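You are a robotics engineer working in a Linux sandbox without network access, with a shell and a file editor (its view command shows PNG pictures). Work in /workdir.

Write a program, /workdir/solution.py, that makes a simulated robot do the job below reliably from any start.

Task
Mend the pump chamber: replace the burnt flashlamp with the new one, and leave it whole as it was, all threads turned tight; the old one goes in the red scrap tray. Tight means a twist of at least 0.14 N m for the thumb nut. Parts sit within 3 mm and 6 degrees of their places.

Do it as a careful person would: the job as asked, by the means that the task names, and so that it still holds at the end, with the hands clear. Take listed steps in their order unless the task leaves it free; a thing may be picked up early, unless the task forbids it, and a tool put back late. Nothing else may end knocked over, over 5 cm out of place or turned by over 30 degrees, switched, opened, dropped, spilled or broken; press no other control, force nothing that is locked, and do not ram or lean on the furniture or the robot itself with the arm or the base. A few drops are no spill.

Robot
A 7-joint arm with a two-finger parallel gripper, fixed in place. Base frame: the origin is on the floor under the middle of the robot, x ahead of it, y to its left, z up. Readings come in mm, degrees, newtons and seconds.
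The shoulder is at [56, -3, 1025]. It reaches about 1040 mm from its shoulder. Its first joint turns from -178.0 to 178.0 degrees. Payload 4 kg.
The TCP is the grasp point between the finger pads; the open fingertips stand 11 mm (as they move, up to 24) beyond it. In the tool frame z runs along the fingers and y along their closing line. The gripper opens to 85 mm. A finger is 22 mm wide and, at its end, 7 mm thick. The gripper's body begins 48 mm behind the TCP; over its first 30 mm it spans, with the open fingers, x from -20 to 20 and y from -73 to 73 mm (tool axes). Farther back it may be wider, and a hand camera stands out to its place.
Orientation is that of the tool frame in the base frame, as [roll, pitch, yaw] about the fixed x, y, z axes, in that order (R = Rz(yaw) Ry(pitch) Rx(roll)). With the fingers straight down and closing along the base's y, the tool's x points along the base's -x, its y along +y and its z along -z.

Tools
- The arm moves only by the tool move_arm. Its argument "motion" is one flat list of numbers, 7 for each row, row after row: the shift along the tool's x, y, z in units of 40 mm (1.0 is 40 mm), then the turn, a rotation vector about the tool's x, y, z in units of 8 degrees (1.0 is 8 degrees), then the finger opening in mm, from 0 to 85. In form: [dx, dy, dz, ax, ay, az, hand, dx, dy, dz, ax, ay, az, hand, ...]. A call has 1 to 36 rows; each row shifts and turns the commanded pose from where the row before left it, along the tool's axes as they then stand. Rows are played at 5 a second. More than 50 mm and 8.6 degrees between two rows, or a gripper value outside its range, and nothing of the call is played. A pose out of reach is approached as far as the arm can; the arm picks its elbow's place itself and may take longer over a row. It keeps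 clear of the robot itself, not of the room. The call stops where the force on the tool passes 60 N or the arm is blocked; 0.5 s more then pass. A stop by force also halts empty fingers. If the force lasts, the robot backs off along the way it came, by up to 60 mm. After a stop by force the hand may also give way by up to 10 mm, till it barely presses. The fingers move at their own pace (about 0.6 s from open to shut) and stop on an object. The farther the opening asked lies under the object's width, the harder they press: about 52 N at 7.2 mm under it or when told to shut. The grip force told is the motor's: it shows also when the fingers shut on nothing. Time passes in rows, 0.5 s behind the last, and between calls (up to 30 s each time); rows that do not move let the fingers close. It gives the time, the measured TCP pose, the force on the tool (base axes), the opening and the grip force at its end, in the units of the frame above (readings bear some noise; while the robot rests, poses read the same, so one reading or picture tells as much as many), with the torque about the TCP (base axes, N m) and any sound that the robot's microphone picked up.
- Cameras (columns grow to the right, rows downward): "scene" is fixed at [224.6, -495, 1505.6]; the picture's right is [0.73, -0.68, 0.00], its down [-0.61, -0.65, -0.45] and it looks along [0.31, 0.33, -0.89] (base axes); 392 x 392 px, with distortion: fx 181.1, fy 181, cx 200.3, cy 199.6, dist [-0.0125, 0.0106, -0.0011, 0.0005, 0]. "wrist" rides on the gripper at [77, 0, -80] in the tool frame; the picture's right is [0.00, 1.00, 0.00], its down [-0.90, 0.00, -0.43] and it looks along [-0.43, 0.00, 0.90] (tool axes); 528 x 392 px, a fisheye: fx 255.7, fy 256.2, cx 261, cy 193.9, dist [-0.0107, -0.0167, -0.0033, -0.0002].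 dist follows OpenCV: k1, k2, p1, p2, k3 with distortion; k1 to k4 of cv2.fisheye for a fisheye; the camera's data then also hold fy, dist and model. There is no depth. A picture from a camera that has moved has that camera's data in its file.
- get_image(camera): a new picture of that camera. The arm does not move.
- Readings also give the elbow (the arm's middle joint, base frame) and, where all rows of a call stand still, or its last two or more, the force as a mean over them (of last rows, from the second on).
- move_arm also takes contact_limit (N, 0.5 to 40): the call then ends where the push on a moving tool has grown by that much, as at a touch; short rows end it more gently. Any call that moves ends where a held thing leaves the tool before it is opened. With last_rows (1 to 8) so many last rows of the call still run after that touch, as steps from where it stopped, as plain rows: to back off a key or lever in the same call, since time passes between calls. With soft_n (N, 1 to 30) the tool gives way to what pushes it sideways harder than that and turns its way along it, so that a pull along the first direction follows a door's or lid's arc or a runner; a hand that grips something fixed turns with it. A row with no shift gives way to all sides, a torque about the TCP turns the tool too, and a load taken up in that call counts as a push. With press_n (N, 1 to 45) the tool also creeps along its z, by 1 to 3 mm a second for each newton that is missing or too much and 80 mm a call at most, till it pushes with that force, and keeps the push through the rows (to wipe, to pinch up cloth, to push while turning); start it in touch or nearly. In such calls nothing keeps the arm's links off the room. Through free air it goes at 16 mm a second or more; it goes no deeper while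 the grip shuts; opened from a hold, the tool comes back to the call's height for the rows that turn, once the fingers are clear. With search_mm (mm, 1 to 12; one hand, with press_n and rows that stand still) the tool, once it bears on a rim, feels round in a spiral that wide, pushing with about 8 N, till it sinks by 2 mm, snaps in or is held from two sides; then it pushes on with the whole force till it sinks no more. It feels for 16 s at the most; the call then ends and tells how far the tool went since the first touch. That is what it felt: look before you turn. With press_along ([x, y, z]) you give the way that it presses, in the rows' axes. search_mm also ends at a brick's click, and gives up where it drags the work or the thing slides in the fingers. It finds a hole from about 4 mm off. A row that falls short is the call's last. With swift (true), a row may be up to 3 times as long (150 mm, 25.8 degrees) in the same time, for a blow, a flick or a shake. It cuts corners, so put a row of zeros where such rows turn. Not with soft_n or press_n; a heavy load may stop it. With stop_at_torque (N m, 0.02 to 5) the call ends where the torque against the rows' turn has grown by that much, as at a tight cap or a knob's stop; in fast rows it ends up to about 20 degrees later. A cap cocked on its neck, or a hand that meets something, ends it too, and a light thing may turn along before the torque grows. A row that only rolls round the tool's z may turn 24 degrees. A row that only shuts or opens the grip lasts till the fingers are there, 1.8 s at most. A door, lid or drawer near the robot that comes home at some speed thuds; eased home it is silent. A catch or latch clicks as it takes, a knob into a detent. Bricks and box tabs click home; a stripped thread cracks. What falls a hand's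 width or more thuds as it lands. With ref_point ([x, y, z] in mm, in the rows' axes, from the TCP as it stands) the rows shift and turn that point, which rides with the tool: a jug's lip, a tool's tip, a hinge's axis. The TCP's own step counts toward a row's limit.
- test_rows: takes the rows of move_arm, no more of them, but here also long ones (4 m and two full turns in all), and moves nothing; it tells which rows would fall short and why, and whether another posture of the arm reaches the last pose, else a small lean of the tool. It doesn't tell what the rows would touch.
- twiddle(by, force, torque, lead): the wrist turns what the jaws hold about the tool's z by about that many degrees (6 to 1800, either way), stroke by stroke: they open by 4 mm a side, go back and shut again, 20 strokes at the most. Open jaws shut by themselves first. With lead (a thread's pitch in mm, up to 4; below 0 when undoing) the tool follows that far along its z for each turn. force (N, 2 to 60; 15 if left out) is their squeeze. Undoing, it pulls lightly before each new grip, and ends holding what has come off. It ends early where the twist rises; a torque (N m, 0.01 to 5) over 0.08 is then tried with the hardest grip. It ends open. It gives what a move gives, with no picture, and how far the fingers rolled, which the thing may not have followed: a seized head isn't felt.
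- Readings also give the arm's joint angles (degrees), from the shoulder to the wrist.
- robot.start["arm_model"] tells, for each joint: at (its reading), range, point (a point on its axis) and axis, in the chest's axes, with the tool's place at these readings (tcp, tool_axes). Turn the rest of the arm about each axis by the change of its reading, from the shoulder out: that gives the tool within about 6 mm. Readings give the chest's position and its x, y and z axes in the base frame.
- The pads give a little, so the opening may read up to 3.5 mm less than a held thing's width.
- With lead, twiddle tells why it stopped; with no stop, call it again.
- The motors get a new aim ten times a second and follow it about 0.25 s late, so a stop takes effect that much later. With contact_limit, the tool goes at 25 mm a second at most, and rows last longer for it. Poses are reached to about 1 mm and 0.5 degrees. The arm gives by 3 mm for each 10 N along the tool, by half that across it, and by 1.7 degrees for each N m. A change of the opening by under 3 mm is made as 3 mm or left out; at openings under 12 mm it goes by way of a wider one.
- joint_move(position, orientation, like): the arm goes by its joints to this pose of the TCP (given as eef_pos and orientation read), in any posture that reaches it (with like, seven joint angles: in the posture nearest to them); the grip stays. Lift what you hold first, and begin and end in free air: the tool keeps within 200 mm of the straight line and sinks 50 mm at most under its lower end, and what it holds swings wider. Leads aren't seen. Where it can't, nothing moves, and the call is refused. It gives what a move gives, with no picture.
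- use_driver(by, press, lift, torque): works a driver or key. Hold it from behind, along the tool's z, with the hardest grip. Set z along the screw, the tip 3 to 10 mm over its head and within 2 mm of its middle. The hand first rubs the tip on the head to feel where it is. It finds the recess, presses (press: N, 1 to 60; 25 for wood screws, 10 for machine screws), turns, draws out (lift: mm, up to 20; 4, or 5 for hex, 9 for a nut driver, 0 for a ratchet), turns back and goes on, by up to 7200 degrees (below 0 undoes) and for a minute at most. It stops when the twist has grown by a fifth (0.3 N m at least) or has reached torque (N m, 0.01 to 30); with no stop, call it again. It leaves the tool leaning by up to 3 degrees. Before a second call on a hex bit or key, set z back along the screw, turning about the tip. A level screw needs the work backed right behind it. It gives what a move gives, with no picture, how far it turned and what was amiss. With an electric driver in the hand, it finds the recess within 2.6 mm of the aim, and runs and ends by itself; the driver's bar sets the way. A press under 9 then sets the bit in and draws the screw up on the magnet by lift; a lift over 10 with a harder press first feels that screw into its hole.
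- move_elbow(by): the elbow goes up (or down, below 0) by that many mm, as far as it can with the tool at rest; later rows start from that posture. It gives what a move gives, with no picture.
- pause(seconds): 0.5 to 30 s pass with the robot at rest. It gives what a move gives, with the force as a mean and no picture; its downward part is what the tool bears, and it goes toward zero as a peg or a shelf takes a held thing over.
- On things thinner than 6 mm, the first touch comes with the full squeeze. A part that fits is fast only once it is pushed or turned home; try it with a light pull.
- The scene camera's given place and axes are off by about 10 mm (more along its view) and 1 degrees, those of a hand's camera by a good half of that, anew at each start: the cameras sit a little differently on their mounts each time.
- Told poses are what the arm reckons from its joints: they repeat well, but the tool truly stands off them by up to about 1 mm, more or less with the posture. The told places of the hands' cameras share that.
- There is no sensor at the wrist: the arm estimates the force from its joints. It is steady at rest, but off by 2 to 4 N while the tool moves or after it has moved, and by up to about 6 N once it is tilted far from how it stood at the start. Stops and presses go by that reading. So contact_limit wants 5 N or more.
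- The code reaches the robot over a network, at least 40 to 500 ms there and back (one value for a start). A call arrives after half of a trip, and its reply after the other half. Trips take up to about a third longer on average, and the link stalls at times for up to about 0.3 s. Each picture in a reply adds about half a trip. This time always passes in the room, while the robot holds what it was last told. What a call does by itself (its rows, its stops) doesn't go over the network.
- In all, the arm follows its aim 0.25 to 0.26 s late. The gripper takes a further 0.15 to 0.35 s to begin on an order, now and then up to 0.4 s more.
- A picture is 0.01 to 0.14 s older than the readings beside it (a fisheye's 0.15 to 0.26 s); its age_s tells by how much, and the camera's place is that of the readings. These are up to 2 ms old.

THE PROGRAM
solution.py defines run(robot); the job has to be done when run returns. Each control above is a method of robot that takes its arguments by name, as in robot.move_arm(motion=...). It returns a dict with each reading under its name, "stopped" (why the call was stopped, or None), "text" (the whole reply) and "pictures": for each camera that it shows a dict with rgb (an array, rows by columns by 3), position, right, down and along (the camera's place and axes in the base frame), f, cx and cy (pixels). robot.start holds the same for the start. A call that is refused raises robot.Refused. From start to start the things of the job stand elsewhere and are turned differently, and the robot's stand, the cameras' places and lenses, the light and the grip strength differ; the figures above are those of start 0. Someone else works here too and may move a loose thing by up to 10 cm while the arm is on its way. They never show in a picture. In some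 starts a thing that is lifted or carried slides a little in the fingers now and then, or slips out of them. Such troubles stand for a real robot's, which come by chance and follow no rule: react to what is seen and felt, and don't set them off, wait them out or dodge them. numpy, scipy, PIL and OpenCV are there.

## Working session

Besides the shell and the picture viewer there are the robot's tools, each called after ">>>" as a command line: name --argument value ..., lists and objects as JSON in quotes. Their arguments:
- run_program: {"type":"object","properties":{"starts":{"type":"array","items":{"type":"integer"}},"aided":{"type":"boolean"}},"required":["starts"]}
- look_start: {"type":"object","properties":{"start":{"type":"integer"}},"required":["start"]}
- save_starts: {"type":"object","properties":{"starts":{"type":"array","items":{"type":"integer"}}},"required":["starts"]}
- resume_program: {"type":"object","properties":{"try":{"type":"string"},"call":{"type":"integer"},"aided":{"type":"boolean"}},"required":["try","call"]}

Start 0 reads:
clock: 0.0
eef_pos: [258.6, -274.0, 1155.2]
orientation: [-179.9, 0.0, -179.9]
contact_force: [-0.5, 0.2, -0.2]
torque: [-0.07, -0.08, -0.04]
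grip_width: 85.2
grasp_force: 0.0
joint angles: [-53.6, 3.3, 0.7, 83.1, 0.0, 93.5, -125.6]
elbow: [69.9, -22.9, 1445.1]
chest position: [-0.0, 0.2, 1024.8]
chest axes: [[1.0, -0.0002, 0.0], [0.0002, 1.0, 0.0], [0.0, 0.0, 1.0]]
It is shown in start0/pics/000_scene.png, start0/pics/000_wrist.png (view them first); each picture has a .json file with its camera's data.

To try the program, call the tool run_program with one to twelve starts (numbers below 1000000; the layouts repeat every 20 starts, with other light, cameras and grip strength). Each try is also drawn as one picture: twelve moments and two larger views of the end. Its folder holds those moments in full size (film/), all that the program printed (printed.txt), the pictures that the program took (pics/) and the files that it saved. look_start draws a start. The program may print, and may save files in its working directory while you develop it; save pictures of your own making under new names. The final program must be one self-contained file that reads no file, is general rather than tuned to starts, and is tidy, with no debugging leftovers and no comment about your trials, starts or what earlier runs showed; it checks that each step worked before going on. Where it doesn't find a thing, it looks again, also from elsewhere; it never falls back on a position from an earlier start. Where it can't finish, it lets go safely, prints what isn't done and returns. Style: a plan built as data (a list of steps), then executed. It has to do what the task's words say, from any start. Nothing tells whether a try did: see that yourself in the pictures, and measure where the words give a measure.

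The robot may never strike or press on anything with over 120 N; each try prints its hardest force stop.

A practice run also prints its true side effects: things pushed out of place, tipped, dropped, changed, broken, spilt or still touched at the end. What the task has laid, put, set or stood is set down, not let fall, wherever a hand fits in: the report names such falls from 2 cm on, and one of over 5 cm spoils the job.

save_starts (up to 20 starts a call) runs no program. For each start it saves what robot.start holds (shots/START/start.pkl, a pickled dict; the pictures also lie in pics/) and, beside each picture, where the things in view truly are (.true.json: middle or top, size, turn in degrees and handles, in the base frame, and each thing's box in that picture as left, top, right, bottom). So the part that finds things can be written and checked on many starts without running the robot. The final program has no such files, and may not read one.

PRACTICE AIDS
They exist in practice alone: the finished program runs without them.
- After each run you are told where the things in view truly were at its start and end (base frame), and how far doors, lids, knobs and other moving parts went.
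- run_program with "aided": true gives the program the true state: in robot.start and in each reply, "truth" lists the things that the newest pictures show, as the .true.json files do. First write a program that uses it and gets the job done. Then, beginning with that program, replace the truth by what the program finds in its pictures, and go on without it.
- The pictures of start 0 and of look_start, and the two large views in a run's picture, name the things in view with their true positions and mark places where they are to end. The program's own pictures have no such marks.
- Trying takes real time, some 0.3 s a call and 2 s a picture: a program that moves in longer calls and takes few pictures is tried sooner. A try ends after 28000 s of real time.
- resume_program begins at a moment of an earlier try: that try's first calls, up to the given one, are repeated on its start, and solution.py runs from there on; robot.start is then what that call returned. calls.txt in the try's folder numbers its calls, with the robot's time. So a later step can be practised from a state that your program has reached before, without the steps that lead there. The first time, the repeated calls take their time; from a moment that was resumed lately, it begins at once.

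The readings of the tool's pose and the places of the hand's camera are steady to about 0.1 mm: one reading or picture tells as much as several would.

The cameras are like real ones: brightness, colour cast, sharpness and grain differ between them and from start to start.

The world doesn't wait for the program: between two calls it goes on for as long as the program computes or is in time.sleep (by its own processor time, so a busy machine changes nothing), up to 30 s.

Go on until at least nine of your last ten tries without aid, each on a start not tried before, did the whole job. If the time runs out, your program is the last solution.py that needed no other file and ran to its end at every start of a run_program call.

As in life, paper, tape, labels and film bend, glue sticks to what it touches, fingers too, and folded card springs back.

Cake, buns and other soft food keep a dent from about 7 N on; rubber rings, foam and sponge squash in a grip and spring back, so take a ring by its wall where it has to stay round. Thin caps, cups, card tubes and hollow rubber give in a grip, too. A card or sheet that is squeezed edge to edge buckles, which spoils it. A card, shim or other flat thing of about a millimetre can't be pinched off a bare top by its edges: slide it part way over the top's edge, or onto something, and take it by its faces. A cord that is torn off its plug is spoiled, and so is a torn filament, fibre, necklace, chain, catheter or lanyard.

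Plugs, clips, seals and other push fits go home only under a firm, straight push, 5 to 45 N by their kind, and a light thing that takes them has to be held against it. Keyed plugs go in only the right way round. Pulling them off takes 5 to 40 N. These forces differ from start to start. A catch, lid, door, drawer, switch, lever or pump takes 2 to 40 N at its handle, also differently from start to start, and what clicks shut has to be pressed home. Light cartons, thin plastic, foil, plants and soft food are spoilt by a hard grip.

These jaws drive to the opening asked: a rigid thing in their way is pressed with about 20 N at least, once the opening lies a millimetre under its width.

```bash
cd /workdir; ls -laR . | head -50; cat start0/pics/*.json; nproc; free -g; python3 -V
```

```text
.:
total 16
drwxr-xr-x  4 agent agent 4096 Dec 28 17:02 .
drwxr-xr-x 22 root  root  4096 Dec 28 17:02 ..
drwxr-xr-x  2 agent agent 4096 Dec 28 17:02 pics
drwxr-xr-x  3 agent agent 4096 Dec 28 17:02 start0

./pics:
total 8
drwxr-xr-x 2 agent agent 4096 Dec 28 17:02 .
drwxr-xr-x 4 agent agent 4096 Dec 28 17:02 ..

./start0:
total 12
drwxr-xr-x 3 agent agent 4096 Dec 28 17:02 .
drwxr-xr-x 4 agent agent 4096 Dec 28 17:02 ..
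drwxr-xr-x 2 agent agent 4096 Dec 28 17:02 pics

./start0/pics:
total 600
drwxr-xr-x 2 agent agent   4096 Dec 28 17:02 .
drwxr-xr-x 3 agent agent   4096 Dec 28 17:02 ..
-rw-r--r-- 1 agent agent    274 Jan  1  1970 000_scene.json
-rw-r--r-- 1 agent agent 258962 Jan  1  1970 000_scene.png
-rw-r--r-- 1 agent agent    275 Jan  1  1970 000_wrist.json
-rw-r--r-- 1 agent agent 331977 Jan  1  1970 000_wrist.png
{"position": [224.6, -495.0, 1505.6], "right": [0.7303, -0.6832, 0.0], "down": [-0.6088, -0.6508, -0.4537], "along": [0.31, 0.3313, -0.8912], "f": 181.1, "cx": 200.3, "cy": 199.6, "fy": 181.0, "dist": [-0.0125, 0.0106, -0.0011, 0.0005, 0], "model": "radial", "age_s": 0.074}{"position": [181.9, -273.7, 1235.6], "right": [-0.0006, 1.0, -0.0014], "down": [0.9027, 0.0011, 0.4303], "along": [0.4303, -0.0009, -0.9027], "f": 255.7, "cx": 261.0, "cy": 193.9, "fy": 256.2, "dist": [-0.0107, -0.0167, -0.0033, -0.0002], "model": "fisheye", "age_s": 0.209}2
               total        used        free      shared  buff/cache   available
Mem:               3           0           3           0           0           3
Swap:              0           0           0
Python 3.13.15
```

View /workdir/start0/pics/000_scene.png

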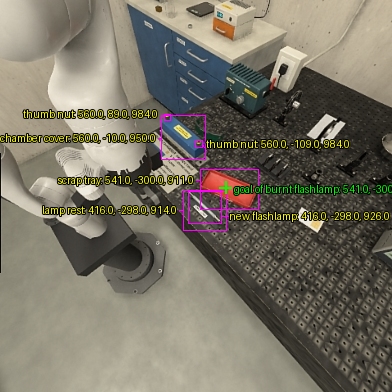

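View /workdir/start0/pics/000_wrist.png

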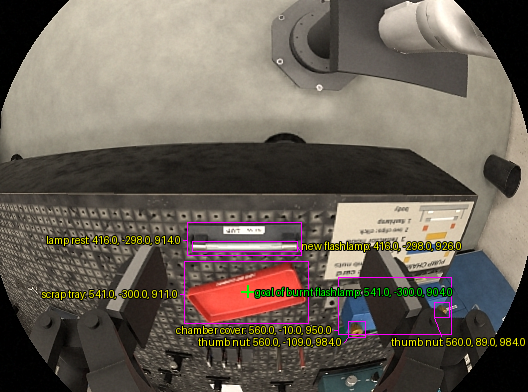

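>>> save_starts --starts '[0,1,2,3,4,5,6,7,8,9,10,11,12,13,14,15,16,17,18,19]'

```text
shots/0: start.pkl, pics/000_scene.true.json, pics/000_wrist.true.json
shots/1: start.pkl, pics/000_scene.true.json, pics/000_wrist.true.json
shots/2: start.pkl, pics/000_scene.true.json, pics/000_wrist.true.json
shots/3: start.pkl, pics/000_scene.true.json, pics/000_wrist.true.json
shots/4: start.pkl, pics/000_scene.true.json, pics/000_wrist.true.json
shots/5: start.pkl, pics/000_scene.true.json, pics/000_wrist.true.json
shots/6: start.pkl, pics/000_scene.true.json, pics/000_wrist.true.json
shots/7: start.pkl, pics/000_scene.true.json, pics/000_wrist.true.json
shots/8: start.pkl, pics/000_scene.true.json, pics/000_wrist.true.json
shots/9: start.pkl, pics/000_scene.true.json, pics/000_wrist.true.json
shots/10: start.pkl, pics/000_scene.true.json, pics/000_wrist.true.json
shots/11: start.pkl, pics/000_scene.true.json, pics/000_wrist.true.json
shots/12: start.pkl, pics/000_scene.true.json, pics/000_wrist.true.json
shots/13: start.pkl, pics/000_scene.true.json, pics/000_wrist.true.json
shots/14: start.pkl, pics/000_scene.true.json, pics/000_wrist.true.json
shots/15: start.pkl, pics/000_scene.true.json, pics/000_wrist.true.json
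shots/16: start.pkl, pics/000_scene.true.json, pics/000_wrist.true.json
shots/17: start.pkl, pics/000_scene.true.json, pics/000_wrist.true.json
shots/18: start.pkl, pics/000_scene.true.json, pics/000_wrist.true.json
shots/19: start.pkl, pics/000_scene.true.json, pics/000_wrist.true.json
```

>>> look_start --start 1

```text
clock: 0.0
eef_pos: [391.9, 240.3, 1155.2]
orientation: [180.0, 0.1, -180.0]
contact_force: [0.0, 0.0, -0.1]
torque: [0.0, -0.01, 0.0]
grip_width: 85.2
grasp_force: 0.2
joint angles: [34.0, 13.3, -2.4, 71.1, 0.6, 95.5, 143.7]
elbow: [143.0, 50.1, 1433.9]
chest position: [0.1, 0.3, 1024.7]
chest axes: [[1.0, 0.0, 0.0], [0.0, 1.0, 0.0], [0.0, 0.0, 1.0]]
pictures: runs/002_start1/pics/000_scene.png, runs/002_start1/pics/000_wrist.png
```

```bash
cd /workdir; ls -R shots/0 runs; cat shots/0/pics/*.true.json; python3 -c "
import pickle
d=pickle.load(open('shots/0/start.pkl','rb'))
for k,v in d.items():
    if k=='pictures':
        for c,p in v.items(): print(c,{a:(b if a!='rgb' else b.shape) for a,b in p.items()})
    else: print(k,v)
"; pip list 2>/dev/null
```

```text
runs:
002_start1

runs/002_start1:
pics

runs/002_start1/pics:
000_scene.json
000_scene.png
000_wrist.json
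000_wrist.png

shots/0:
pics
start.pkl

shots/0/pics:
000_scene.json
000_scene.png
000_scene.true.json
000_wrist.json
000_wrist.png
000_wrist.true.json
{"time_s": 0.0, "things": [{"name": "new flashlamp", "centre": [416.0, -298.0, 926.0], "size": [154.0, 12.0, 12.0], "yaw": -89.0, "tilt": 0, "foot_top_z": [920.0, 932.0], "box": [188, 191, 221, 223]}, {"name": "chamber cover", "centre": [560.0, -10.0, 950.0], "size": [216.0, 57.0, 48.0], "yaw": -90.0, "tilt": 0, "foot_top_z": [926.0, 974.0], "box": [161, 115, 205, 159]}, {"name": "thumb nut", "centre": [560.0, 89.0, 984.0], "size": [22.0, 22.0, 21.0], "yaw": -90.0, "tilt": 0, "foot_top_z": [974.0, 995.0], "box": [164, 114, 170, 120]}, {"name": "thumb nut", "centre": [560.0, -109.0, 984.0], "size": [22.0, 22.0, 21.0], "yaw": -90.0, "tilt": 0, "foot_top_z": [974.0, 995.0], "box": [195, 140, 202, 147]}, {"name": "red scrap tray", "top": [541.0, -300.0, 904.0], "size": [188.0, 78.0], "yaw": -69.0}, {"name": "lamp rest", "centre": [416.0, -298.0, 914.0], "size": [170.0, 50.0, 29.0], "yaw": -89.0, "tilt": 0, "foot_top_z": [900.0, 929.0], "box": [183, 190, 226, 230]}, {"name": "scrap tray", "centre": [541.0, -300.0, 911.0], "size": [200.0, 90.0, 22.0], "yaw": -69.0, "tilt": 0, "foot_top_z": [900.0, 922.0], "box": [200, 169, 258, 209]}]}{"time_s": 0.0, "things": [{"name": "new flashlamp", "centre": [416.0, -298.0, 926.0], "size": [154.0, 12.0, 12.0], "yaw": -89.0, "tilt": 0, "foot_top_z": [920.0, 932.0], "box": [192, 241, 297, 251]}, {"name": "chamber cover", "centre": [560.0, -10.0, 950.0], "size": [216.0, 57.0, 48.0], "yaw": -90.0, "tilt": 0, "foot_top_z": [926.0, 974.0], "box": [338, 277, 451, 334]}, {"name": "thumb nut", "centre": [560.0, 89.0, 984.0], "size": [22.0, 22.0, 21.0], "yaw": -90.0, "tilt": 0, "foot_top_z": [974.0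, 995.0], "box": [434, 302, 449, 317]}, {"name": "thumb nut", "centre": [560.0, -109.0, 984.0], "size": [22.0, 22.0, 21.0], "yaw": -90.0, "tilt": 0, "foot_top_z": [974.0, 995.0], "box": [348, 321, 365, 337]}, {"name": "red scrap tray", "top": [541.0, -300.0, 904.0], "size": [188.0, 78.0], "yaw": -69.0}, {"name": "lamp rest", "centre": [416.0, -298.0, 914.0], "size": [170.0, 50.0, 29.0], "yaw": -89.0, "tilt": 0, "foot_top_z": [900.0, 929.0], "box": [187, 222, 301, 255]}, {"name": "scrap tray", "centre": [541.0, -300.0, 911.0], "size": [200.0, 90.0, 22.0], "yaw": -69.0, "tilt": 0, "foot_top_z": [900.0, 922.0], "box": [184, 261, 308, 323]}]}stopped None
text clock: 0.0
eef_pos: [258.6, -274.0, 1155.2]
orientation: [-179.9, 0.0, -179.9]
contact_force: [-0.5, 0.2, -0.2]
torque: [-0.07, -0.08, -0.04]
grip_width: 85.2
grasp_force: 0.0
joint angles: [-53.6, 3.3, 0.7, 83.1, 0.0, 93.5, -125.6]
elbow: [69.9, -22.9, 1445.1]
chest position: [-0.0, 0.2, 1024.8]
chest axes: [[1.0, -0.0002, 0.0], [0.0002, 1.0, 0.0], [0.0, 0.0, 1.0]]
clock 0.0
eef_pos [258.6, -274.0, 1155.2]
orientation [-179.9, 0.0, -179.9]
contact_force [-0.5, 0.2, -0.2]
torque [-0.07, -0.08, -0.04]
grip_width 85.2
grasp_force 0.0
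joint angles [-53.6, 3.3, 0.7, 83.1, 0.0, 93.5, -125.6]
elbow [69.9, -22.9, 1445.1]
chest position [-0.0, 0.2, 1024.8]
chest axes [[1.0, -0.0002, 0.0], [0.0002, 1.0, 0.0], [0.0, 0.0, 1.0]]
scene {'position': array([ 224.6, -495. , 1505.6]), 'right': array([ 0.7303, -0.6832,  0.    ]), 'down': array([-0.6088, -0.6508, -0.4537]), 'along': array([ 0.31  ,  0.3313, -0.8912]), 'f': 181.1, 'cx': 200.3, 'cy': 199.6, 'fy': 181.0, 'dist': array([-0.0125,  0.0106, -0.0011,  0.0005,  0.    ]), 'model': 'radial', 'age_s': 0.074, 'rgb': (392, 392, 3)}
wrist {'position': array([ 181.9, -273.7, 1235.6]), 'right': array([-6.0e-04,  1.0e+00, -1.4e-03]), 'down': array([0.9027, 0.0011, 0.4303]), 'along': array([ 4.303e-01, -9.000e-04, -9.027e-01]), 'f': 255.7, 'cx': 261.0, 'cy': 193.9, 'fy': 256.2, 'dist': array([-0.0107, -0.0167, -0.0033, -0.0002]), 'model': 'fisheye', 'age_s': 0.209, 'rgb': (392, 528, 3)}
arm_model {'at': [-53.65, 3.26, 0.67, 83.13, -0.03, 93.52, -125.61], 'range': [[-175.0, 175.0], [-126.0, 126.0], [-175.0, 175.0], [2.0, 145.0], [-175.0, 175.0], [-117.0, 117.0], [-175.0, 175.0]], 'point': [[60.0, 0.0, -128.4], [55.7, -3.2, 0.0], [57.6, -16.6, 210.0], [69.9, -22.5, 420.1], [196.4, -187.7, 433.2], [258.2, -273.5, 439.9], [258.5, -273.6, 272.4]], 'axis': [[0.0, 0.0, 1.0], [0.8054, 0.5927, 0.0], [-0.0337, 0.0458, -0.9984], [0.8123, 0.5833, -0.0007], [-0.5822, 0.8106, -0.063], [0.8123, 0.5833, -0.0001], [-0.0008, 0.0013, 1.0]], 'slides': [False, False, False, False, False, False, False], 'tcp': [258.6, -273.8, 130.4], 'tool_axes': [[-1.0, -0.0012, -0.0008], [-0.0012, 1.0, -0.0013], [0.0008, -0.0013, -1.0]]}
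```

View /workdir/runs/002_start1/pics/000_scene.png

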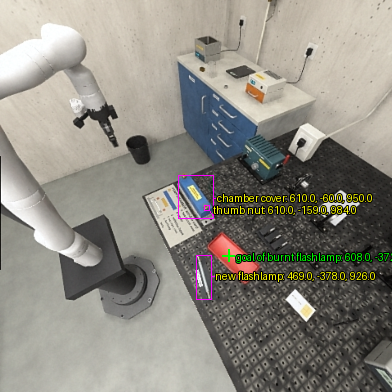

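View /workdir/runs/002_start1/pics/000_wrist.png

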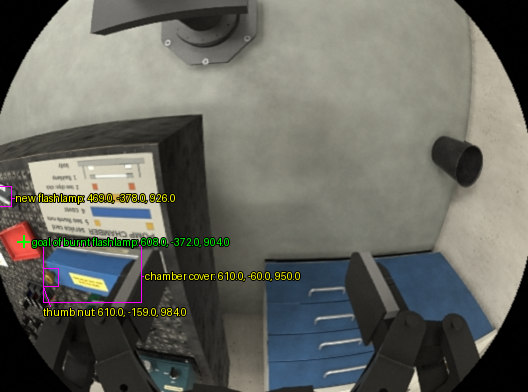

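```bash
cd /workdir; python3 -c "
import json,pickle
for s in range(20):
    d=pickle.load(open(f'shots/{s}/start.pkl','rb'))
    print(s,d['eef_pos'],d['orientation'],d['joint angles'],d['chest position'], d['pictures']['scene']['position'])
    seen={}
    for c in ['scene','wrist']:
        for t in json.load(open(f'shots/{s}/pics/000_{c}.true.json'))['things']:
            k=(t['name'],tuple(t.get('centre',t.get('top'))))
            seen[k]=t
    for k,t in seen.items(): print('    ',k,t['size'],t['yaw'])
"
python3 -c "
from PIL import Image
ims=[Image.open(f'shots/{s}/pics/000_scene.png') for s in range(20)]
W=Image.new('RGB',(392*5,392*4))
for i,m in enumerate(ims): W.paste(m,(392*(i%5),392*(i//5)))
W.save('all_scene.png')
ims=[Image.open(f'shots/{s}/pics/000_wrist.png') for s in range(20)]
W=Image.new('RGB',(528*4,392*5))
for i,m in enumerate(ims): W.paste(m,(528*(i%4),392*(i//4)))
W.save('all_wrist.png')
"
```

```text
0 [258.6, -274.0, 1155.2] [-179.9, 0.0, -179.9] [-53.6, 3.3, 0.7, 83.1, 0.0, 93.5, -125.6] [-0.0, 0.2, 1024.8] [ 224.6 -495.  1505.6]
     ('new flashlamp', (416.0, -298.0, 926.0)) [154.0, 12.0, 12.0] -89.0
     ('chamber cover', (560.0, -10.0, 950.0)) [216.0, 57.0, 48.0] -90.0
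     ('thumb nut', (560.0, 89.0, 984.0)) [22.0, 22.0, 21.0] -90.0
     ('thumb nut', (560.0, -109.0, 984.0)) [22.0, 22.0, 21.0] -90.0
     ('red scrap tray', (541.0, -300.0, 904.0)) [188.0, 78.0] -69.0
     ('lamp rest', (416.0, -298.0, 914.0)) [170.0, 50.0, 29.0] -89.0
     ('scrap tray', (541.0, -300.0, 911.0)) [200.0, 90.0, 22.0] -69.0
1 [391.9, 240.3, 1155.2] [180.0, 0.1, -180.0] [34.0, 13.3, -2.4, 71.1, 0.6, 95.5, 143.7] [0.1, 0.3, 1024.7] [ 403.9 -493.  1666.4]
     ('new flashlamp', (469.0, -378.0, 926.0)) [154.0, 12.0, 12.0] -104.0
     ('chamber cover', (610.0, -60.0, 950.0)) [216.0, 57.0, 48.0] -90.0
     ('thumb nut', (610.0, -159.0, 984.0)) [22.0, 22.0, 21.0] -90.0
     ('red scrap tray', (608.0, -372.0, 904.0)) [188.0, 78.0] -76.0
2 [375.5, -25.5, 1155.3] [-180.0, 0.1, 180.0] [-121.6, -31.8, -67.0, 84.8, -30.4, 106.3, -131.3] [-0.0, 0.1, 1024.8] [  61.9 -642.1 1514.2]
     ('new flashlamp', (603.0, -370.0, 926.0)) [154.0, 12.0, 12.0] -115.0
     ('chamber cover', (610.0, -110.0, 950.0)) [216.0, 57.0, 48.0] -90.0
     ('thumb nut', (610.0, -11.0, 984.0)) [22.0, 22.0, 21.0] -90.0
     ('red scrap tray', (502.0, -106.0, 905.0)) [188.0, 78.0] 73.0
     ('scrap tray', (502.0, -106.0, 912.0)) [200.0, 90.0, 22.0] 73.0
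     ('laser safety glasses', (772.0, -130.0, 925.0)) [154.0, 146.0, 51.0] -80.0
3 [238.9, -290.8, 1155.0] [180.0, 0.0, -179.9] [-58.5, 3.7, 0.1, 82.6, 0.0, 93.6, -121.3] [0.0, 0.3, 1024.9] [ 223.6  489.3 1509.2]
     ('new flashlamp', (341.0, -405.0, 926.0)) [154.0, 12.0, 12.0] -87.0
     ('chamber cover', (510.0, -110.0, 950.0)) [216.0, 57.0, 48.0] -90.0
     ('thumb nut', (510.0, -11.0, 984.0)) [22.0, 22.0, 21.0] -90.0
     ('thumb nut', (510.0, -209.0, 984.0)) [22.0, 22.0, 21.0] -90.0
     ('red scrap tray', (501.0, -427.0, 904.0)) [188.0, 78.0] -114.0
     ('lamp rest', (341.0, -405.0, 914.0)) [170.0, 50.0, 29.0] -87.0
     ('scrap tray', (501.0, -427.0, 911.0)) [200.0, 90.0, 22.0] -114.0
     ('long steel post', (620.0, -290.0, 952.0)) [13.0, 13.0, 105.0] -90.0
4 [374.9, 36.1, 1205.6] [180.0, 0.1, 180.0] [117.0, -25.9, 70.5, 77.4, 25.9, 109.7, 141.0] [0.2, -0.2, 1024.8] [ 403.7  637.8 1511. ]
     ('new flashlamp', (473.0, -331.0, 926.0)) [154.0, 12.0, 12.0] -100.0
     ('chamber cover', (610.0, -10.0, 950.0)) [216.0, 57.0, 48.0] -90.0
     ('thumb nut', (610.0, 89.0, 984.0)) [22.0, 22.0, 21.0] -90.0
     ('thumb nut', (610.0, -109.0, 984.0)) [22.0, 22.0, 21.0] -90.0
     ('red scrap tray', (632.0, -306.0, 904.0)) [188.0, 78.0] -96.0
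5 [376.6, -6.6, 1155.3] [180.0, 0.1, 180.0] [-114.6, -26.6, -71.9, 84.7, -26.0, 102.6, -141.5] [0.0, 0.1, 1024.7] [ 226.   632.6 1655.2]
     ('new flashlamp', (549.0, -338.0, 926.0)) [154.0, 12.0, 12.0] -92.0
     ('chamber cover', (660.0, -60.0, 950.0)) [216.0, 57.0, 48.0] -90.0
     ('thumb nut', (660.0, 39.0, 984.0)) [22.0, 22.0, 21.0] -90.0
     ('thumb nut', (660.0, -159.0, 984.0)) [22.0, 22.0, 21.0] -90.0
     ('red scrap tray', (682.0, -372.0, 904.0)) [188.0, 78.0] -76.0
     ('lamp rest', (549.0, -338.0, 914.0)) [170.0, 50.0, 29.0] -92.0
6 [374.6, 35.1, 1154.9] [-180.0, 0.0, 179.9] [114.3, -28.2, 69.5, 87.7, 26.9, 101.6, 138.4] [-0.0, -0.0, 1024.9] [ 227.3 -639.5 1511.1]
     ('new flashlamp', (497.0, -334.0, 926.0)) [154.0, 12.0, 12.0] -88.0
     ('chamber cover', (660.0, -60.0, 950.0)) [216.0, 57.0, 48.0] -90.0
     ('thumb nut', (660.0, 39.0, 984.0)) [22.0, 22.0, 21.0] -90.0
     ('thumb nut', (660.0, -159.0, 984.0)) [22.0, 22.0, 21.0] -90.0
     ('red scrap tray', (655.0, -351.0, 904.0)) [188.0, 78.0] -96.0
7 [371.5, 63.5, 1154.6] [180.0, 0.1, -179.9] [110.8, -18.2, 76.0, 87.7, 17.8, 96.5, 146.6] [-0.1, -0.2, 1024.7] [ 397.7 -494.4 1665.3]
     ('new flashlamp', (473.0, -345.0, 926.0)) [154.0, 12.0, 12.0] -82.0
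     ('chamber cover', (610.0, -60.0, 950.0)) [216.0, 57.0, 48.0] -90.0
     ('thumb nut', (610.0, 39.0, 984.0)) [22.0, 22.0, 21.0] -90.0
     ('thumb nut', (610.0, -159.0, 984.0)) [22.0, 22.0, 21.0] -90.0
     ('red scrap tray', (646.0, -373.0, 904.0)) [188.0, 78.0] -95.0
8 [368.7, 76.0, 1188.3] [179.9, 0.0, 179.9] [119.5, -22.3, 73.7, 80.9, 22.0, 104.5, 138.8] [-0.1, 0.1, 1024.8] [ 398.1 -493.9 1665.4]
     ('new flashlamp', (403.0, -289.0, 926.0)) [154.0, 12.0, 12.0] -95.0
     ('chamber cover', (510.0, -10.0, 950.0)) [216.0, 57.0, 48.0] -90.0
     ('thumb nut', (510.0, 89.0, 984.0)) [22.0, 22.0, 21.0] -90.0
     ('thumb nut', (510.0, -109.0, 984.0)) [22.0, 22.0, 21.0] -90.0
     ('red scrap tray', (531.0, -298.0, 904.0)) [188.0, 78.0] -96.0
     ('laser safety glasses', (672.0, -30.0, 925.0)) [154.0, 146.0, 51.0] -80.0
     ('long steel post', (620.0, -190.0, 952.0)) [13.0, 13.0, 105.0] -90.0
9 [394.3, -235.7, 1155.4] [-179.9, 0.0, 179.9] [-20.7, 13.2, 20.0, 71.8, -4.5, 95.7, -140.3] [-0.0, -0.2, 1024.9] [ 228.9 -641.  1510.8]
     ('new flashlamp', (513.0, -391.0, 926.0)) [154.0, 12.0, 12.0] -102.0
     ('chamber cover', (660.0, -110.0, 950.0)) [216.0, 57.0, 48.0] -90.0
     ('thumb nut', (660.0, -209.0, 984.0)) [22.0, 22.0, 21.0] -90.0
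     ('red scrap tray', (687.0, -373.0, 904.0)) [188.0, 78.0] -99.0
     ('lamp rest', (513.0, -391.0, 914.0)) [170.0, 50.0, 29.0] -102.0
     ('scrap tray', (687.0, -373.0, 911.0)) [200.0, 90.0, 22.0] -99.0
     ('long steel post', (770.0, -290.0, 952.0)) [13.0, 13.0, 105.0] -90.0
10 [354.1, 126.4, 1253.2] [-180.0, 0.0, 180.0] [10.7, 4.5, -14.2, 63.6, 1.2, 112.1, 155.6] [0.1, 0.2, 1024.7] [ 225.6 -490.3 1509. ]
     ('new flashlamp', (484.0, -289.0, 926.0)) [154.0, 12.0, 12.0] -65.0
     ('chamber cover', (560.0, -10.0, 950.0)) [216.0, 57.0, 48.0] -90.0
     ('thumb nut', (560.0, 89.0, 984.0)) [22.0, 22.0, 21.0] -90.0
     ('thumb nut', (560.0, -109.0, 984.0)) [22.0, 22.0, 21.0] -90.0
     ('red scrap tray', (432.0, -18.0, 905.0)) [188.0, 78.0] -91.0
     ('scrap tray', (432.0, -18.0, 912.0)) [200.0, 90.0, 22.0] -91.0
11 [410.6, -207.0, 1154.9] [180.0, 0.0, 179.9] [-15.2, 13.0, 21.2, 72.2, -4.7, 95.6, -144.6] [0.0, -0.1, 1024.9] [ 224.6  488.9 1669.9]
     ('new flashlamp', (536.0, -306.0, 926.0)) [154.0, 12.0, 12.0] -107.0
     ('chamber cover', (660.0, -10.0, 950.0)) [216.0, 57.0, 48.0] -90.0
     ('thumb nut', (660.0, 89.0, 984.0)) [22.0, 22.0, 21.0] -90.0
     ('thumb nut', (660.0, -109.0, 984.0)) [22.0, 22.0, 21.0] -90.0
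     ('red scrap tray', (685.0, -301.0, 904.0)) [188.0, 78.0] -87.0
     ('lamp rest', (536.0, -306.0, 914.0)) [170.0, 50.0, 29.0] -107.0
     ('scrap tray', (685.0, -301.0, 911.0)) [200.0, 90.0, 22.0] -87.0
     ('long steel post', (770.0, -190.0, 952.0)) [13.0, 13.0, 105.0] -90.0
12 [341.7, 307.8, 1196.4] [179.9, 0.0, 180.0] [51.2, 15.3, 6.0, 60.9, -1.7, 103.9, 134.1] [-0.0, 0.0, 1024.8] [ 224.1 -489.  1509.7]
     ('new flashlamp', (533.0, -176.0, 926.0)) [154.0, 12.0, 12.0] -84.0
     ('chamber cover', (660.0, 90.0, 950.0)) [216.0, 57.0, 48.0] -90.0
     ('thumb nut', (660.0, 189.0, 984.0)) [22.0, 22.0, 21.0] -90.0
     ('thumb nut', (660.0, -9.0, 984.0)) [22.0, 22.0, 21.0] -90.0
     ('red scrap tray', (671.0, -185.0, 904.0)) [188.0, 78.0] -91.0
13 [176.4, -332.5, 1195.3] [180.0, 0.0, -180.0] [-50.2, 5.8, 24.2, 73.4, -2.4, 101.4, -106.2] [-0.0, -0.1, 1025.1] [  60.3 -642.8 1510.8]
     ('new flashlamp', (419.0, -366.0, 926.0)) [154.0, 12.0, 12.0] -95.0
     ('chamber cover', (560.0, -110.0, 950.0)) [216.0, 57.0, 48.0] -90.0
     ('thumb nut', (560.0, -209.0, 984.0)) [22.0, 22.0, 21.0] -90.0
     ('red scrap tray', (589.0, -405.0, 904.0)) [188.0, 78.0] -91.0
     ('lamp rest', (419.0, -366.0, 914.0)) [170.0, 50.0, 29.0] -95.0
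14 [369.4, -72.2, 1196.0] [180.0, 0.0, 179.8] [0.3, 0.9, 14.1, 78.2, -0.2, 101.0, -166.5] [-0.1, -0.0, 1024.9] [  57.5 -493.4 1507.8]
     ('new flashlamp', (388.0, -261.0, 926.0)) [154.0, 12.0, 12.0] -93.0
     ('chamber cover', (510.0, 40.0, 950.0)) [216.0, 57.0, 48.0] -90.0
     ('thumb nut', (510.0, 139.0, 984.0)) [22.0, 22.0, 21.0] -90.0
     ('thumb nut', (510.0, -59.0, 984.0)) [22.0, 22.0, 21.0] -90.0
     ('red scrap tray', (516.0, -276.0, 904.0)) [188.0, 78.0] -71.0
     ('lamp rest', (388.0, -261.0, 914.0)) [170.0, 50.0, 29.0] -93.0
     ('long steel post', (620.0, -140.0, 952.0)) [13.0, 13.0, 105.0] -90.0
     ('laser safety glasses', (672.0, 20.0, 925.0)) [154.0, 146.0, 51.0] -80.0
     ('scrap tray', (516.0, -276.0, 911.0)) [200.0, 90.0, 22.0] -71.0
     ('short steel post', (690.0, -180.0, 940.0)) [13.0, 13.0, 80.0] -90.0
15 [395.6, 229.8, 1154.6] [-180.0, 0.0, 179.9] [25.1, 13.5, -12.6, 71.4, 2.9, 95.4, 142.8] [-0.0, 0.1, 1024.6] [  56.5 -489.7 1670.2]
     ('new flashlamp', (320.0, -201.0, 926.0)) [154.0, 12.0, 12.0] -86.0
     ('chamber cover', (460.0, 90.0, 950.0)) [216.0, 57.0, 48.0] -90.0
     ('thumb nut', (460.0, 189.0, 984.0)) [22.0, 22.0, 21.0] -90.0
     ('thumb nut', (460.0, -9.0, 984.0)) [22.0, 22.0, 21.0] -90.0
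     ('red scrap tray', (483.0, -202.0, 904.0)) [188.0, 78.0] 81.0
     ('laser safety glasses', (622.0, 70.0, 925.0)) [154.0, 146.0, 51.0] -80.0
     ('long steel post', (570.0, -90.0, 952.0)) [13.0, 13.0, 105.0] -90.0
16 [358.8, 286.8, 1155.2] [179.9, -0.1, 179.8] [43.6, 14.0, 0.1, 70.3, -0.1, 95.8, 136.2] [-0.1, -0.0, 1024.8] [ 225.7 -638.1 1511.7]
     ('new flashlamp', (398.0, -240.0, 926.0)) [154.0, 12.0, 12.0] -87.0
     ('chamber cover', (510.0, 40.0, 950.0)) [216.0, 57.0, 48.0] -90.0
     ('thumb nut', (510.0, -59.0, 984.0)) [22.0, 22.0, 21.0] -90.0
     ('red scrap tray', (536.0, -236.0, 904.0)) [188.0, 78.0] -101.0
     ('laser safety glasses', (672.0, 20.0, 925.0)) [154.0, 146.0, 51.0] -80.0
17 [365.6, -89.3, 1155.1] [-180.0, 0.0, 180.0] [-10.1, 0.4, 6.5, 86.1, -0.1, 93.4, -163.4] [0.0, -0.1, 1024.8] [ 229.8 -491.8 1511.1]
     ('new flashlamp', (520.0, -269.0, 926.0)) [154.0, 12.0, 12.0] -90.0
     ('chamber cover', (660.0, -10.0, 950.0)) [216.0, 57.0, 48.0] -90.0
     ('thumb nut', (660.0, -109.0, 984.0)) [22.0, 22.0, 21.0] -90.0
     ('red scrap tray', (642.0, -286.0, 904.0)) [188.0, 78.0] -109.0
     ('lamp rest', (520.0, -269.0, 914.0)) [170.0, 50.0, 29.0] -90.0
     ('scrap tray', (642.0, -286.0, 911.0)) [200.0, 90.0, 22.0] -109.0
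18 [360.5, 108.4, 1154.8] [179.9, 0.0, 179.8] [-50.8, 14.6, -89.1, 84.2, 14.6, 95.3, 143.0] [-0.1, 0.0, 1024.8] [  59.4 -492.8 1509.7]
     ('new flashlamp', (484.0, -381.0, 926.0)) [154.0, 12.0, 12.0] -67.0
     ('chamber cover', (610.0, -60.0, 950.0)) [216.0, 57.0, 48.0] -90.0
     ('thumb nut', (610.0, 39.0, 984.0)) [22.0, 22.0, 21.0] -90.0
     ('thumb nut', (610.0, -159.0, 984.0)) [22.0, 22.0, 21.0] -90.0
     ('red scrap tray', (643.0, -335.0, 904.0)) [188.0, 78.0] -93.0
19 [368.2, -78.8, 1155.3] [-180.0, 0.1, -179.9] [-129.7, -29.0, -70.2, 84.5, -28.1, 104.3, -125.3] [0.1, -0.1, 1024.8] [ 229.5 -493.5 1669.4]
     ('new flashlamp', (423.0, -255.0, 926.0)) [154.0, 12.0, 12.0] -101.0
     ('chamber cover', (560.0, 40.0, 950.0)) [216.0, 57.0, 48.0] -90.0
     ('thumb nut', (560.0, 139.0, 984.0)) [22.0, 22.0, 21.0] -90.0
     ('thumb nut', (560.0, -59.0, 984.0)) [22.0, 22.0, 21.0] -90.0
     ('red scrap tray', (568.0, -242.0, 904.0)) [188.0, 78.0] -82.0
     ('lamp rest', (423.0, -255.0, 914.0)) [170.0, 50.0, 29.0] -101.0
     ('scrap tray', (568.0, -242.0, 911.0)) [200.0, 90.0, 22.0] -82.0
     ('long steel post', (670.0, -140.0, 952.0)) [13.0, 13.0, 105.0] -90.0
     ('laser safety glasses', (722.0, 20.0, 925.0)) [154.0, 146.0, 51.0] -80.0
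     ('short steel post', (740.0, -180.0, 940.0)) [13.0, 13.0, 80.0] -90.0
```

View /workdir/all_scene.png

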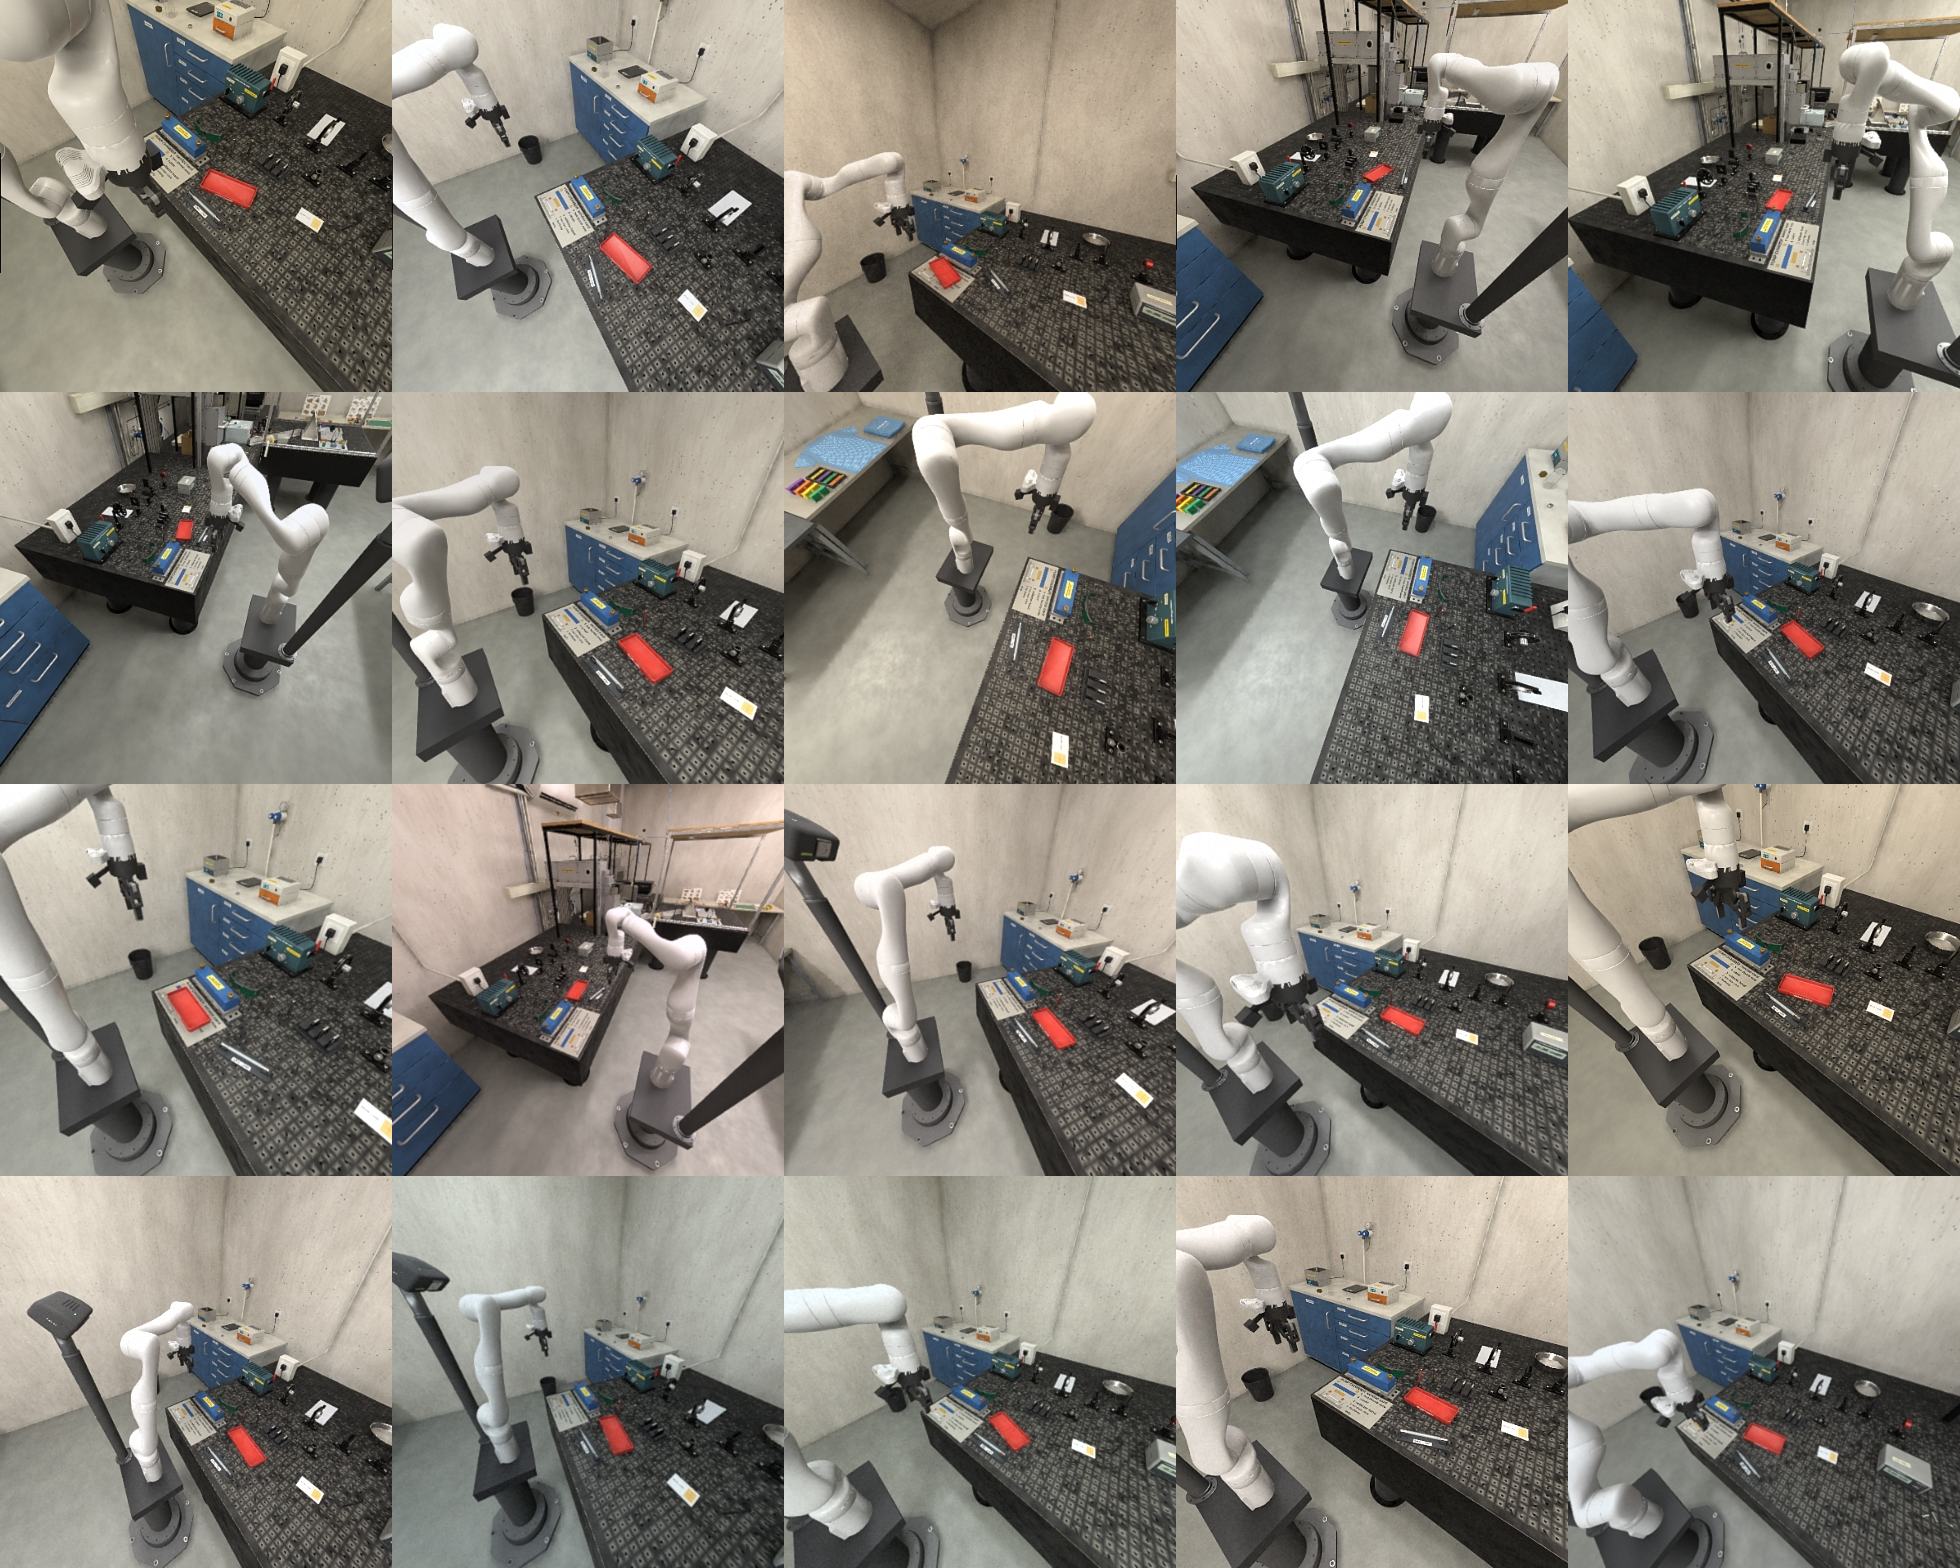

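```bash
mkdir -p /workdir/dev; cd /workdir; cat > dev/base.py <<'EOF'
import numpy as np, cv2, json, pickle
from scipy.spatial.transform import Rotation as Rot

def rot_of(rpy): return Rot.from_euler('xyz', rpy, degrees=True).as_matrix()
def down(yaw=0.0, lean=0.0):
    """yaw 0: tool x along -X; lean: about tool y"""
    R0 = np.diag([-1.0, 1.0, -1.0])
    return Rot.from_euler('z', yaw, degrees=True).as_matrix() @ R0 @ Rot.from_euler('y', lean, degrees=True).as_matrix()

class Arm:
    def __init__(s, robot):
        s.r = robot; s.last = robot.start; s.hand = float(min(85, robot.start['grip_width'])); s.n = 0
    @property
    def p(s): return np.array(s.last['eef_pos'], float)
    @property
    def R(s): return rot_of(s.last['orientation'])
    def take(s, rep, tag=''):
        s.last = rep
        print(tag, 't', rep['clock'], 'p', rep['eef_pos'], 'o', rep['orientation'], 'F', rep['contact_force'], 'T', rep['torque'], 'w', rep['grip_width'], rep['grasp_force'], 'stop', rep['stopped'])
        extra = [l for l in rep['text'].split('\n') if not l.startswith(('clock','eef_pos','orientation','contact_force','torque:','grip_width','grasp_force','joint angles','elbow','chest'))]
        if extra: print('    ', extra)
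        return rep
    def rows(s, p, R, hand, step=40.0, turn=8.0, p0=None, R0=None):
        p0 = s.p if p0 is None else p0; R0 = s.R if R0 is None else R0
        rv = Rot.from_matrix(R0.T @ R).as_rotvec()
        n = int(max(1, np.ceil(np.linalg.norm(p - p0) / step), np.ceil(np.degrees(np.linalg.norm(rv)) / turn)))
        out = []
        for i in range(n):
            Ri = R0 @ Rot.from_rotvec(rv * i / n).as_matrix()
            out.append(list(Ri.T @ (p - p0) / n / 40) + list(np.degrees(rv) / n / 8) + [hand])
        return out
    def play(s, rows, tag='', **kw):
        for i in range(0, len(rows), 36):
            rep = s.take(s.r.move_arm(motion=[float(v) for r in rows[i:i+36] for v in r], **kw), tag)
            if rep['stopped']: break
        return rep
    def go(s, p, R=None, hand=None, step=40.0, turn=8.0, still=0, tag='go', **kw):
        if hand is not None: s.hand = hand
        R = s.R if R is None else R
        return s.play(s.rows(np.array(p, float), R, s.hand, step, turn) + [[0]*6+[s.hand]]*still, tag, **kw)
    def grip(s, hand, n=1):
        s.hand = hand
        return s.play([[0]*6+[hand]]*n, 'grip')
    def snap(s, name, cam='wrist'):
        rep = s.r.get_image(camera=cam)
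        pic = rep['pictures'][cam]
        pickle.dump(rep, open(name + '.pkl', 'wb'))
        cv2.imwrite(name + '.png', pic['rgb'][:, :, ::-1])
        return rep
def thing(rep, name):
    return [t for t in (rep['truth']['things'] if isinstance(rep['truth'], dict) else rep['truth']) if t['name'] == name]
EOF
cat > dev/e1.py <<'EOF'
def run(robot):
    a = Arm(robot)
    print(robot.start.keys()); print(robot.start['truth'])
    c = np.array([560., -10, 950])
    a.go([450, -10, 1155], down(0), still=1); print(a.last['text']); print(a.last['pictures'].keys())
    r = a.snap('a1'); print(r['text'])
    a.go([470, -10, 1060], down(0), still=1); a.snap('a2')
    a.go([500, -10, 1060], down(0, 25), still=1); a.snap('a3')
    a.go([560, -10, 1050], down(0), still=1); a.snap('a4')
    a.go([600, -10, 1050], down(0), still=1); a.snap('a5')
    a.go([560, -109, 1030], down(0), still=1); a.snap('a6')
    a.go([560, 89, 1030], down(0), still=1); a.snap('a7')
    a.go([560, -109, 1100], down(0), still=1)
    a.go([560, -109, 1030], down(90), still=1); a.snap('a8')
    a.go([560, -109, 1100], down(0), still=1)
    a.go([440, -298, 1000], down(0), still=1); a.snap('a9')
    a.go([440, -298, 1100], down(0), still=1); a.snap('a10')
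    a.go([600, -150, 1200], down(0), still=1); a.snap('a11')
EOF
cat dev/base.py dev/e1.py > solution.py
```

```text
(no output)
```

>>> run_program --starts '[0]' --aided true

```text
start 0: the program ran to its end; ended at 35 s after 24 calls; force stops 0; side effects: none; picture: runs/003_start0/film.png
truly, at the start (base frame, mm): new flashlamp middle [416.0, -298.0, 926.0], turned -89.0 degrees; chamber cover middle [560.0, -10.0, 950.0], turned -90.0 degrees; thumb nut middle [560.0, 89.0, 984.0], turned -90.0 degrees; thumb nut middle [560.0, -109.0, 984.0], turned -90.0 degrees; red scrap tray top [541.0, -300.0, 904.0], turned -69.0 degrees; lamp rest middle [416.0, -298.0, 914.0], turned -89.0 degrees; scrap tray middle [541.0, -300.0, 911.0], turned -69.0 degrees
truly, at the end (base frame, mm): new flashlamp middle [416.0, -298.0, 926.0], turned -89.0 degrees; chamber cover middle [560.0, -10.0, 950.0], turned -90.0 degrees; thumb nut middle [560.0, 89.0, 984.0], turned -90.0 degrees; thumb nut middle [560.0, -109.0, 984.0], turned -90.0 degrees; red scrap tray top [541.0, -300.0, 904.0], turned -69.0 degrees; long steel post middle [670.0, -190.0, 952.0], turned -90.0 degrees; short steel post middle [740.0, -230.0, 940.0], turned -90.0 degrees; laser safety glasses middle [722.0, -30.0, 925.0], turned -80.0 degrees; scrap tray middle [541.0, -300.0, 911.0], turned -69.0 degrees; grey glass filter middle [750.0, -321.0, 931.0], turned -90.0 degrees; lamp rest middle [416.0, -298.0, 914.0], turned -89.0 degrees; red glass filter middle [750.0, -356.0, 931.0], turned -90.0 degrees; filter rack middle [750.0, -350.0, 913.0], turned -90.0 degrees; blue glass filter middle [750.0, -391.0, 931.0], turned -90.0 degrees; filter wheel middle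 [970.0, -232.0, 1028.0], turned to 0.0 degrees (shut 0.0, open 270.0); laser power knob middle [914.0, -10.0, 955.0], turned to 135.0 degrees (shut 0.0, open 270.0)
truly, parts that move: laser power knob turns from 0 (shut) to 270 (open) degrees: 135 at the start, 135 to 135 on the way, 135 at the end; laser switch turns from 0 (shut) to 90 (open) degrees: 0 at the start, 0 to 0 on the way, 0 at the end; post holder thumbscrew turns from 0 (shut) to 360 (open) degrees: 0 at the start, 0 to 0 on the way, 0 at the end; filter wheel turns from 0 (shut) to 270 (open) degrees: 0 at the start, 0 to 0 on the way, 0 at the end
4.8]
chest axes: [[1.0, 0.0, 0.0], [0.0, 1.0, 0.0], [0.0, 0.0, 1.0]]
dict_keys([])
taken
go t 5.3 p [469.9, -10.6, 1059.4] o [180.0, 0.0, -179.9] F [-0.1, -1.7, 1.8] T [0.07, 0.18, -0.04] w 85.2 0.0 stop None
     ["joints allow a turn about the tool's z of: [0.0, -360.0]"]
go t 7.6 p [499.8, -10.6, 1060.2] o [179.8, -25.0, 179.9] F [0.0, -0.7, 1.5] T [0.07, -0.02, 0.08] w 85.2 0.0 stop None
     ["joints allow a turn about the tool's z of: [20.0, -360.0]"]
go t 9.9 p [559.4, -9.1, 1050.5] o [-179.8, -0.1, 180.0] F [-0.5, -0.8, 0.6] T [0.04, -0.03, -0.02] w 85.2 0.0 stop None
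     ["joints allow a turn about the tool's z of: [10.0, -360.0]"]
go t 11.8 p [600.4, -10.7, 1049.3] o [179.9, 0.1, 179.9] F [-1.1, 0.0, -1.0] T [-0.13, -0.04, -0.04] w 85.2 0.0 stop None
     ["joints allow a turn about the tool's z of: [10.0, -360.0]"]
go t 14.0 p [560.1, -109.1, 1030.6] o [179.9, -0.1, -180.0] F [-2.5, 1.0, 0.1] T [-0.19, -0.21, -0.04] w 85.2 0.1 stop None
     ["joints allow a turn about the tool's z of: [20.0, -360.0]"]
go t 16.4 p [559.9, 89.6, 1029.8] o [-180.0, -0.1, -180.0] F [-0.9, -1.1, -0.1] T [0.18, 0.02, -0.12] w 85.2 0.1 stop None
     ["joints allow a turn about the tool's z of: [0.0, -360.0]"]
go t 19.1 p [560.1, -110.0, 1099.5] o [-180.0, 0.2, -179.9] F [-1.9, -0.5, 0.9] T [0.11, -0.24, -0.13] w 85.2 0.0 stop None
     ["joints allow a turn about the tool's z of: [30.0, -360.0]"]
go t 22.5 p [560.7, -108.4, 1030.3] o [-179.9, -0.2, -89.8] F [-0.2, -1.6, 1.5] T [0.1, 0.12, 0.03] w 85.2 0.1 stop None
     ["joints allow a turn about the tool's z of: [140.0, -290.0]"]
go t 26.4 p [559.5, -108.9, 1099.4] o [179.7, 0.0, 179.7] F [-2.0, -1.3, 0.8] T [0.06, -0.38, 0.02] w 85.2 0.1 stop None
     ["joints allow a turn about the tool's z of: [30.0, -360.0]"]
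go t 28.8 p [439.1, -298.2, 1000.5] o [-180.0, 0.0, 179.9] F [-1.6, 0.6, -0.3] T [-0.2, -0.19, -0.07] w 85.2 0.1 stop None
     ["joints allow a turn about the tool's z of: [80.0, -360.0]"]
go t 30.9 p [440.7, -297.3, 1100.4] o [-180.0, 0.0, 179.9] F [-0.7, -0.9, -1.6] T [0.01, -0.01, -0.04] w 85.2 0.1 stop None
     ["joints allow a turn about the tool's z of: [70.0, -330.0]"]
go t 34.1 p [576.3, -171.5, 1185.1] o [-180.0, 0.0, 179.9] F [-0.5, -1.2, -0.3] T [0.1, -0.06, -0.05] w 85.2 0.1 stop None
     ['out of reach, approached as far as the arm can: row 6 (row 6: joint 6 at its end (1 is at the shoulder); short by 35.0 mm and 0.0 degrees)', "joints allow a turn about the tool's z of: [20.0, -340.0]"]
```

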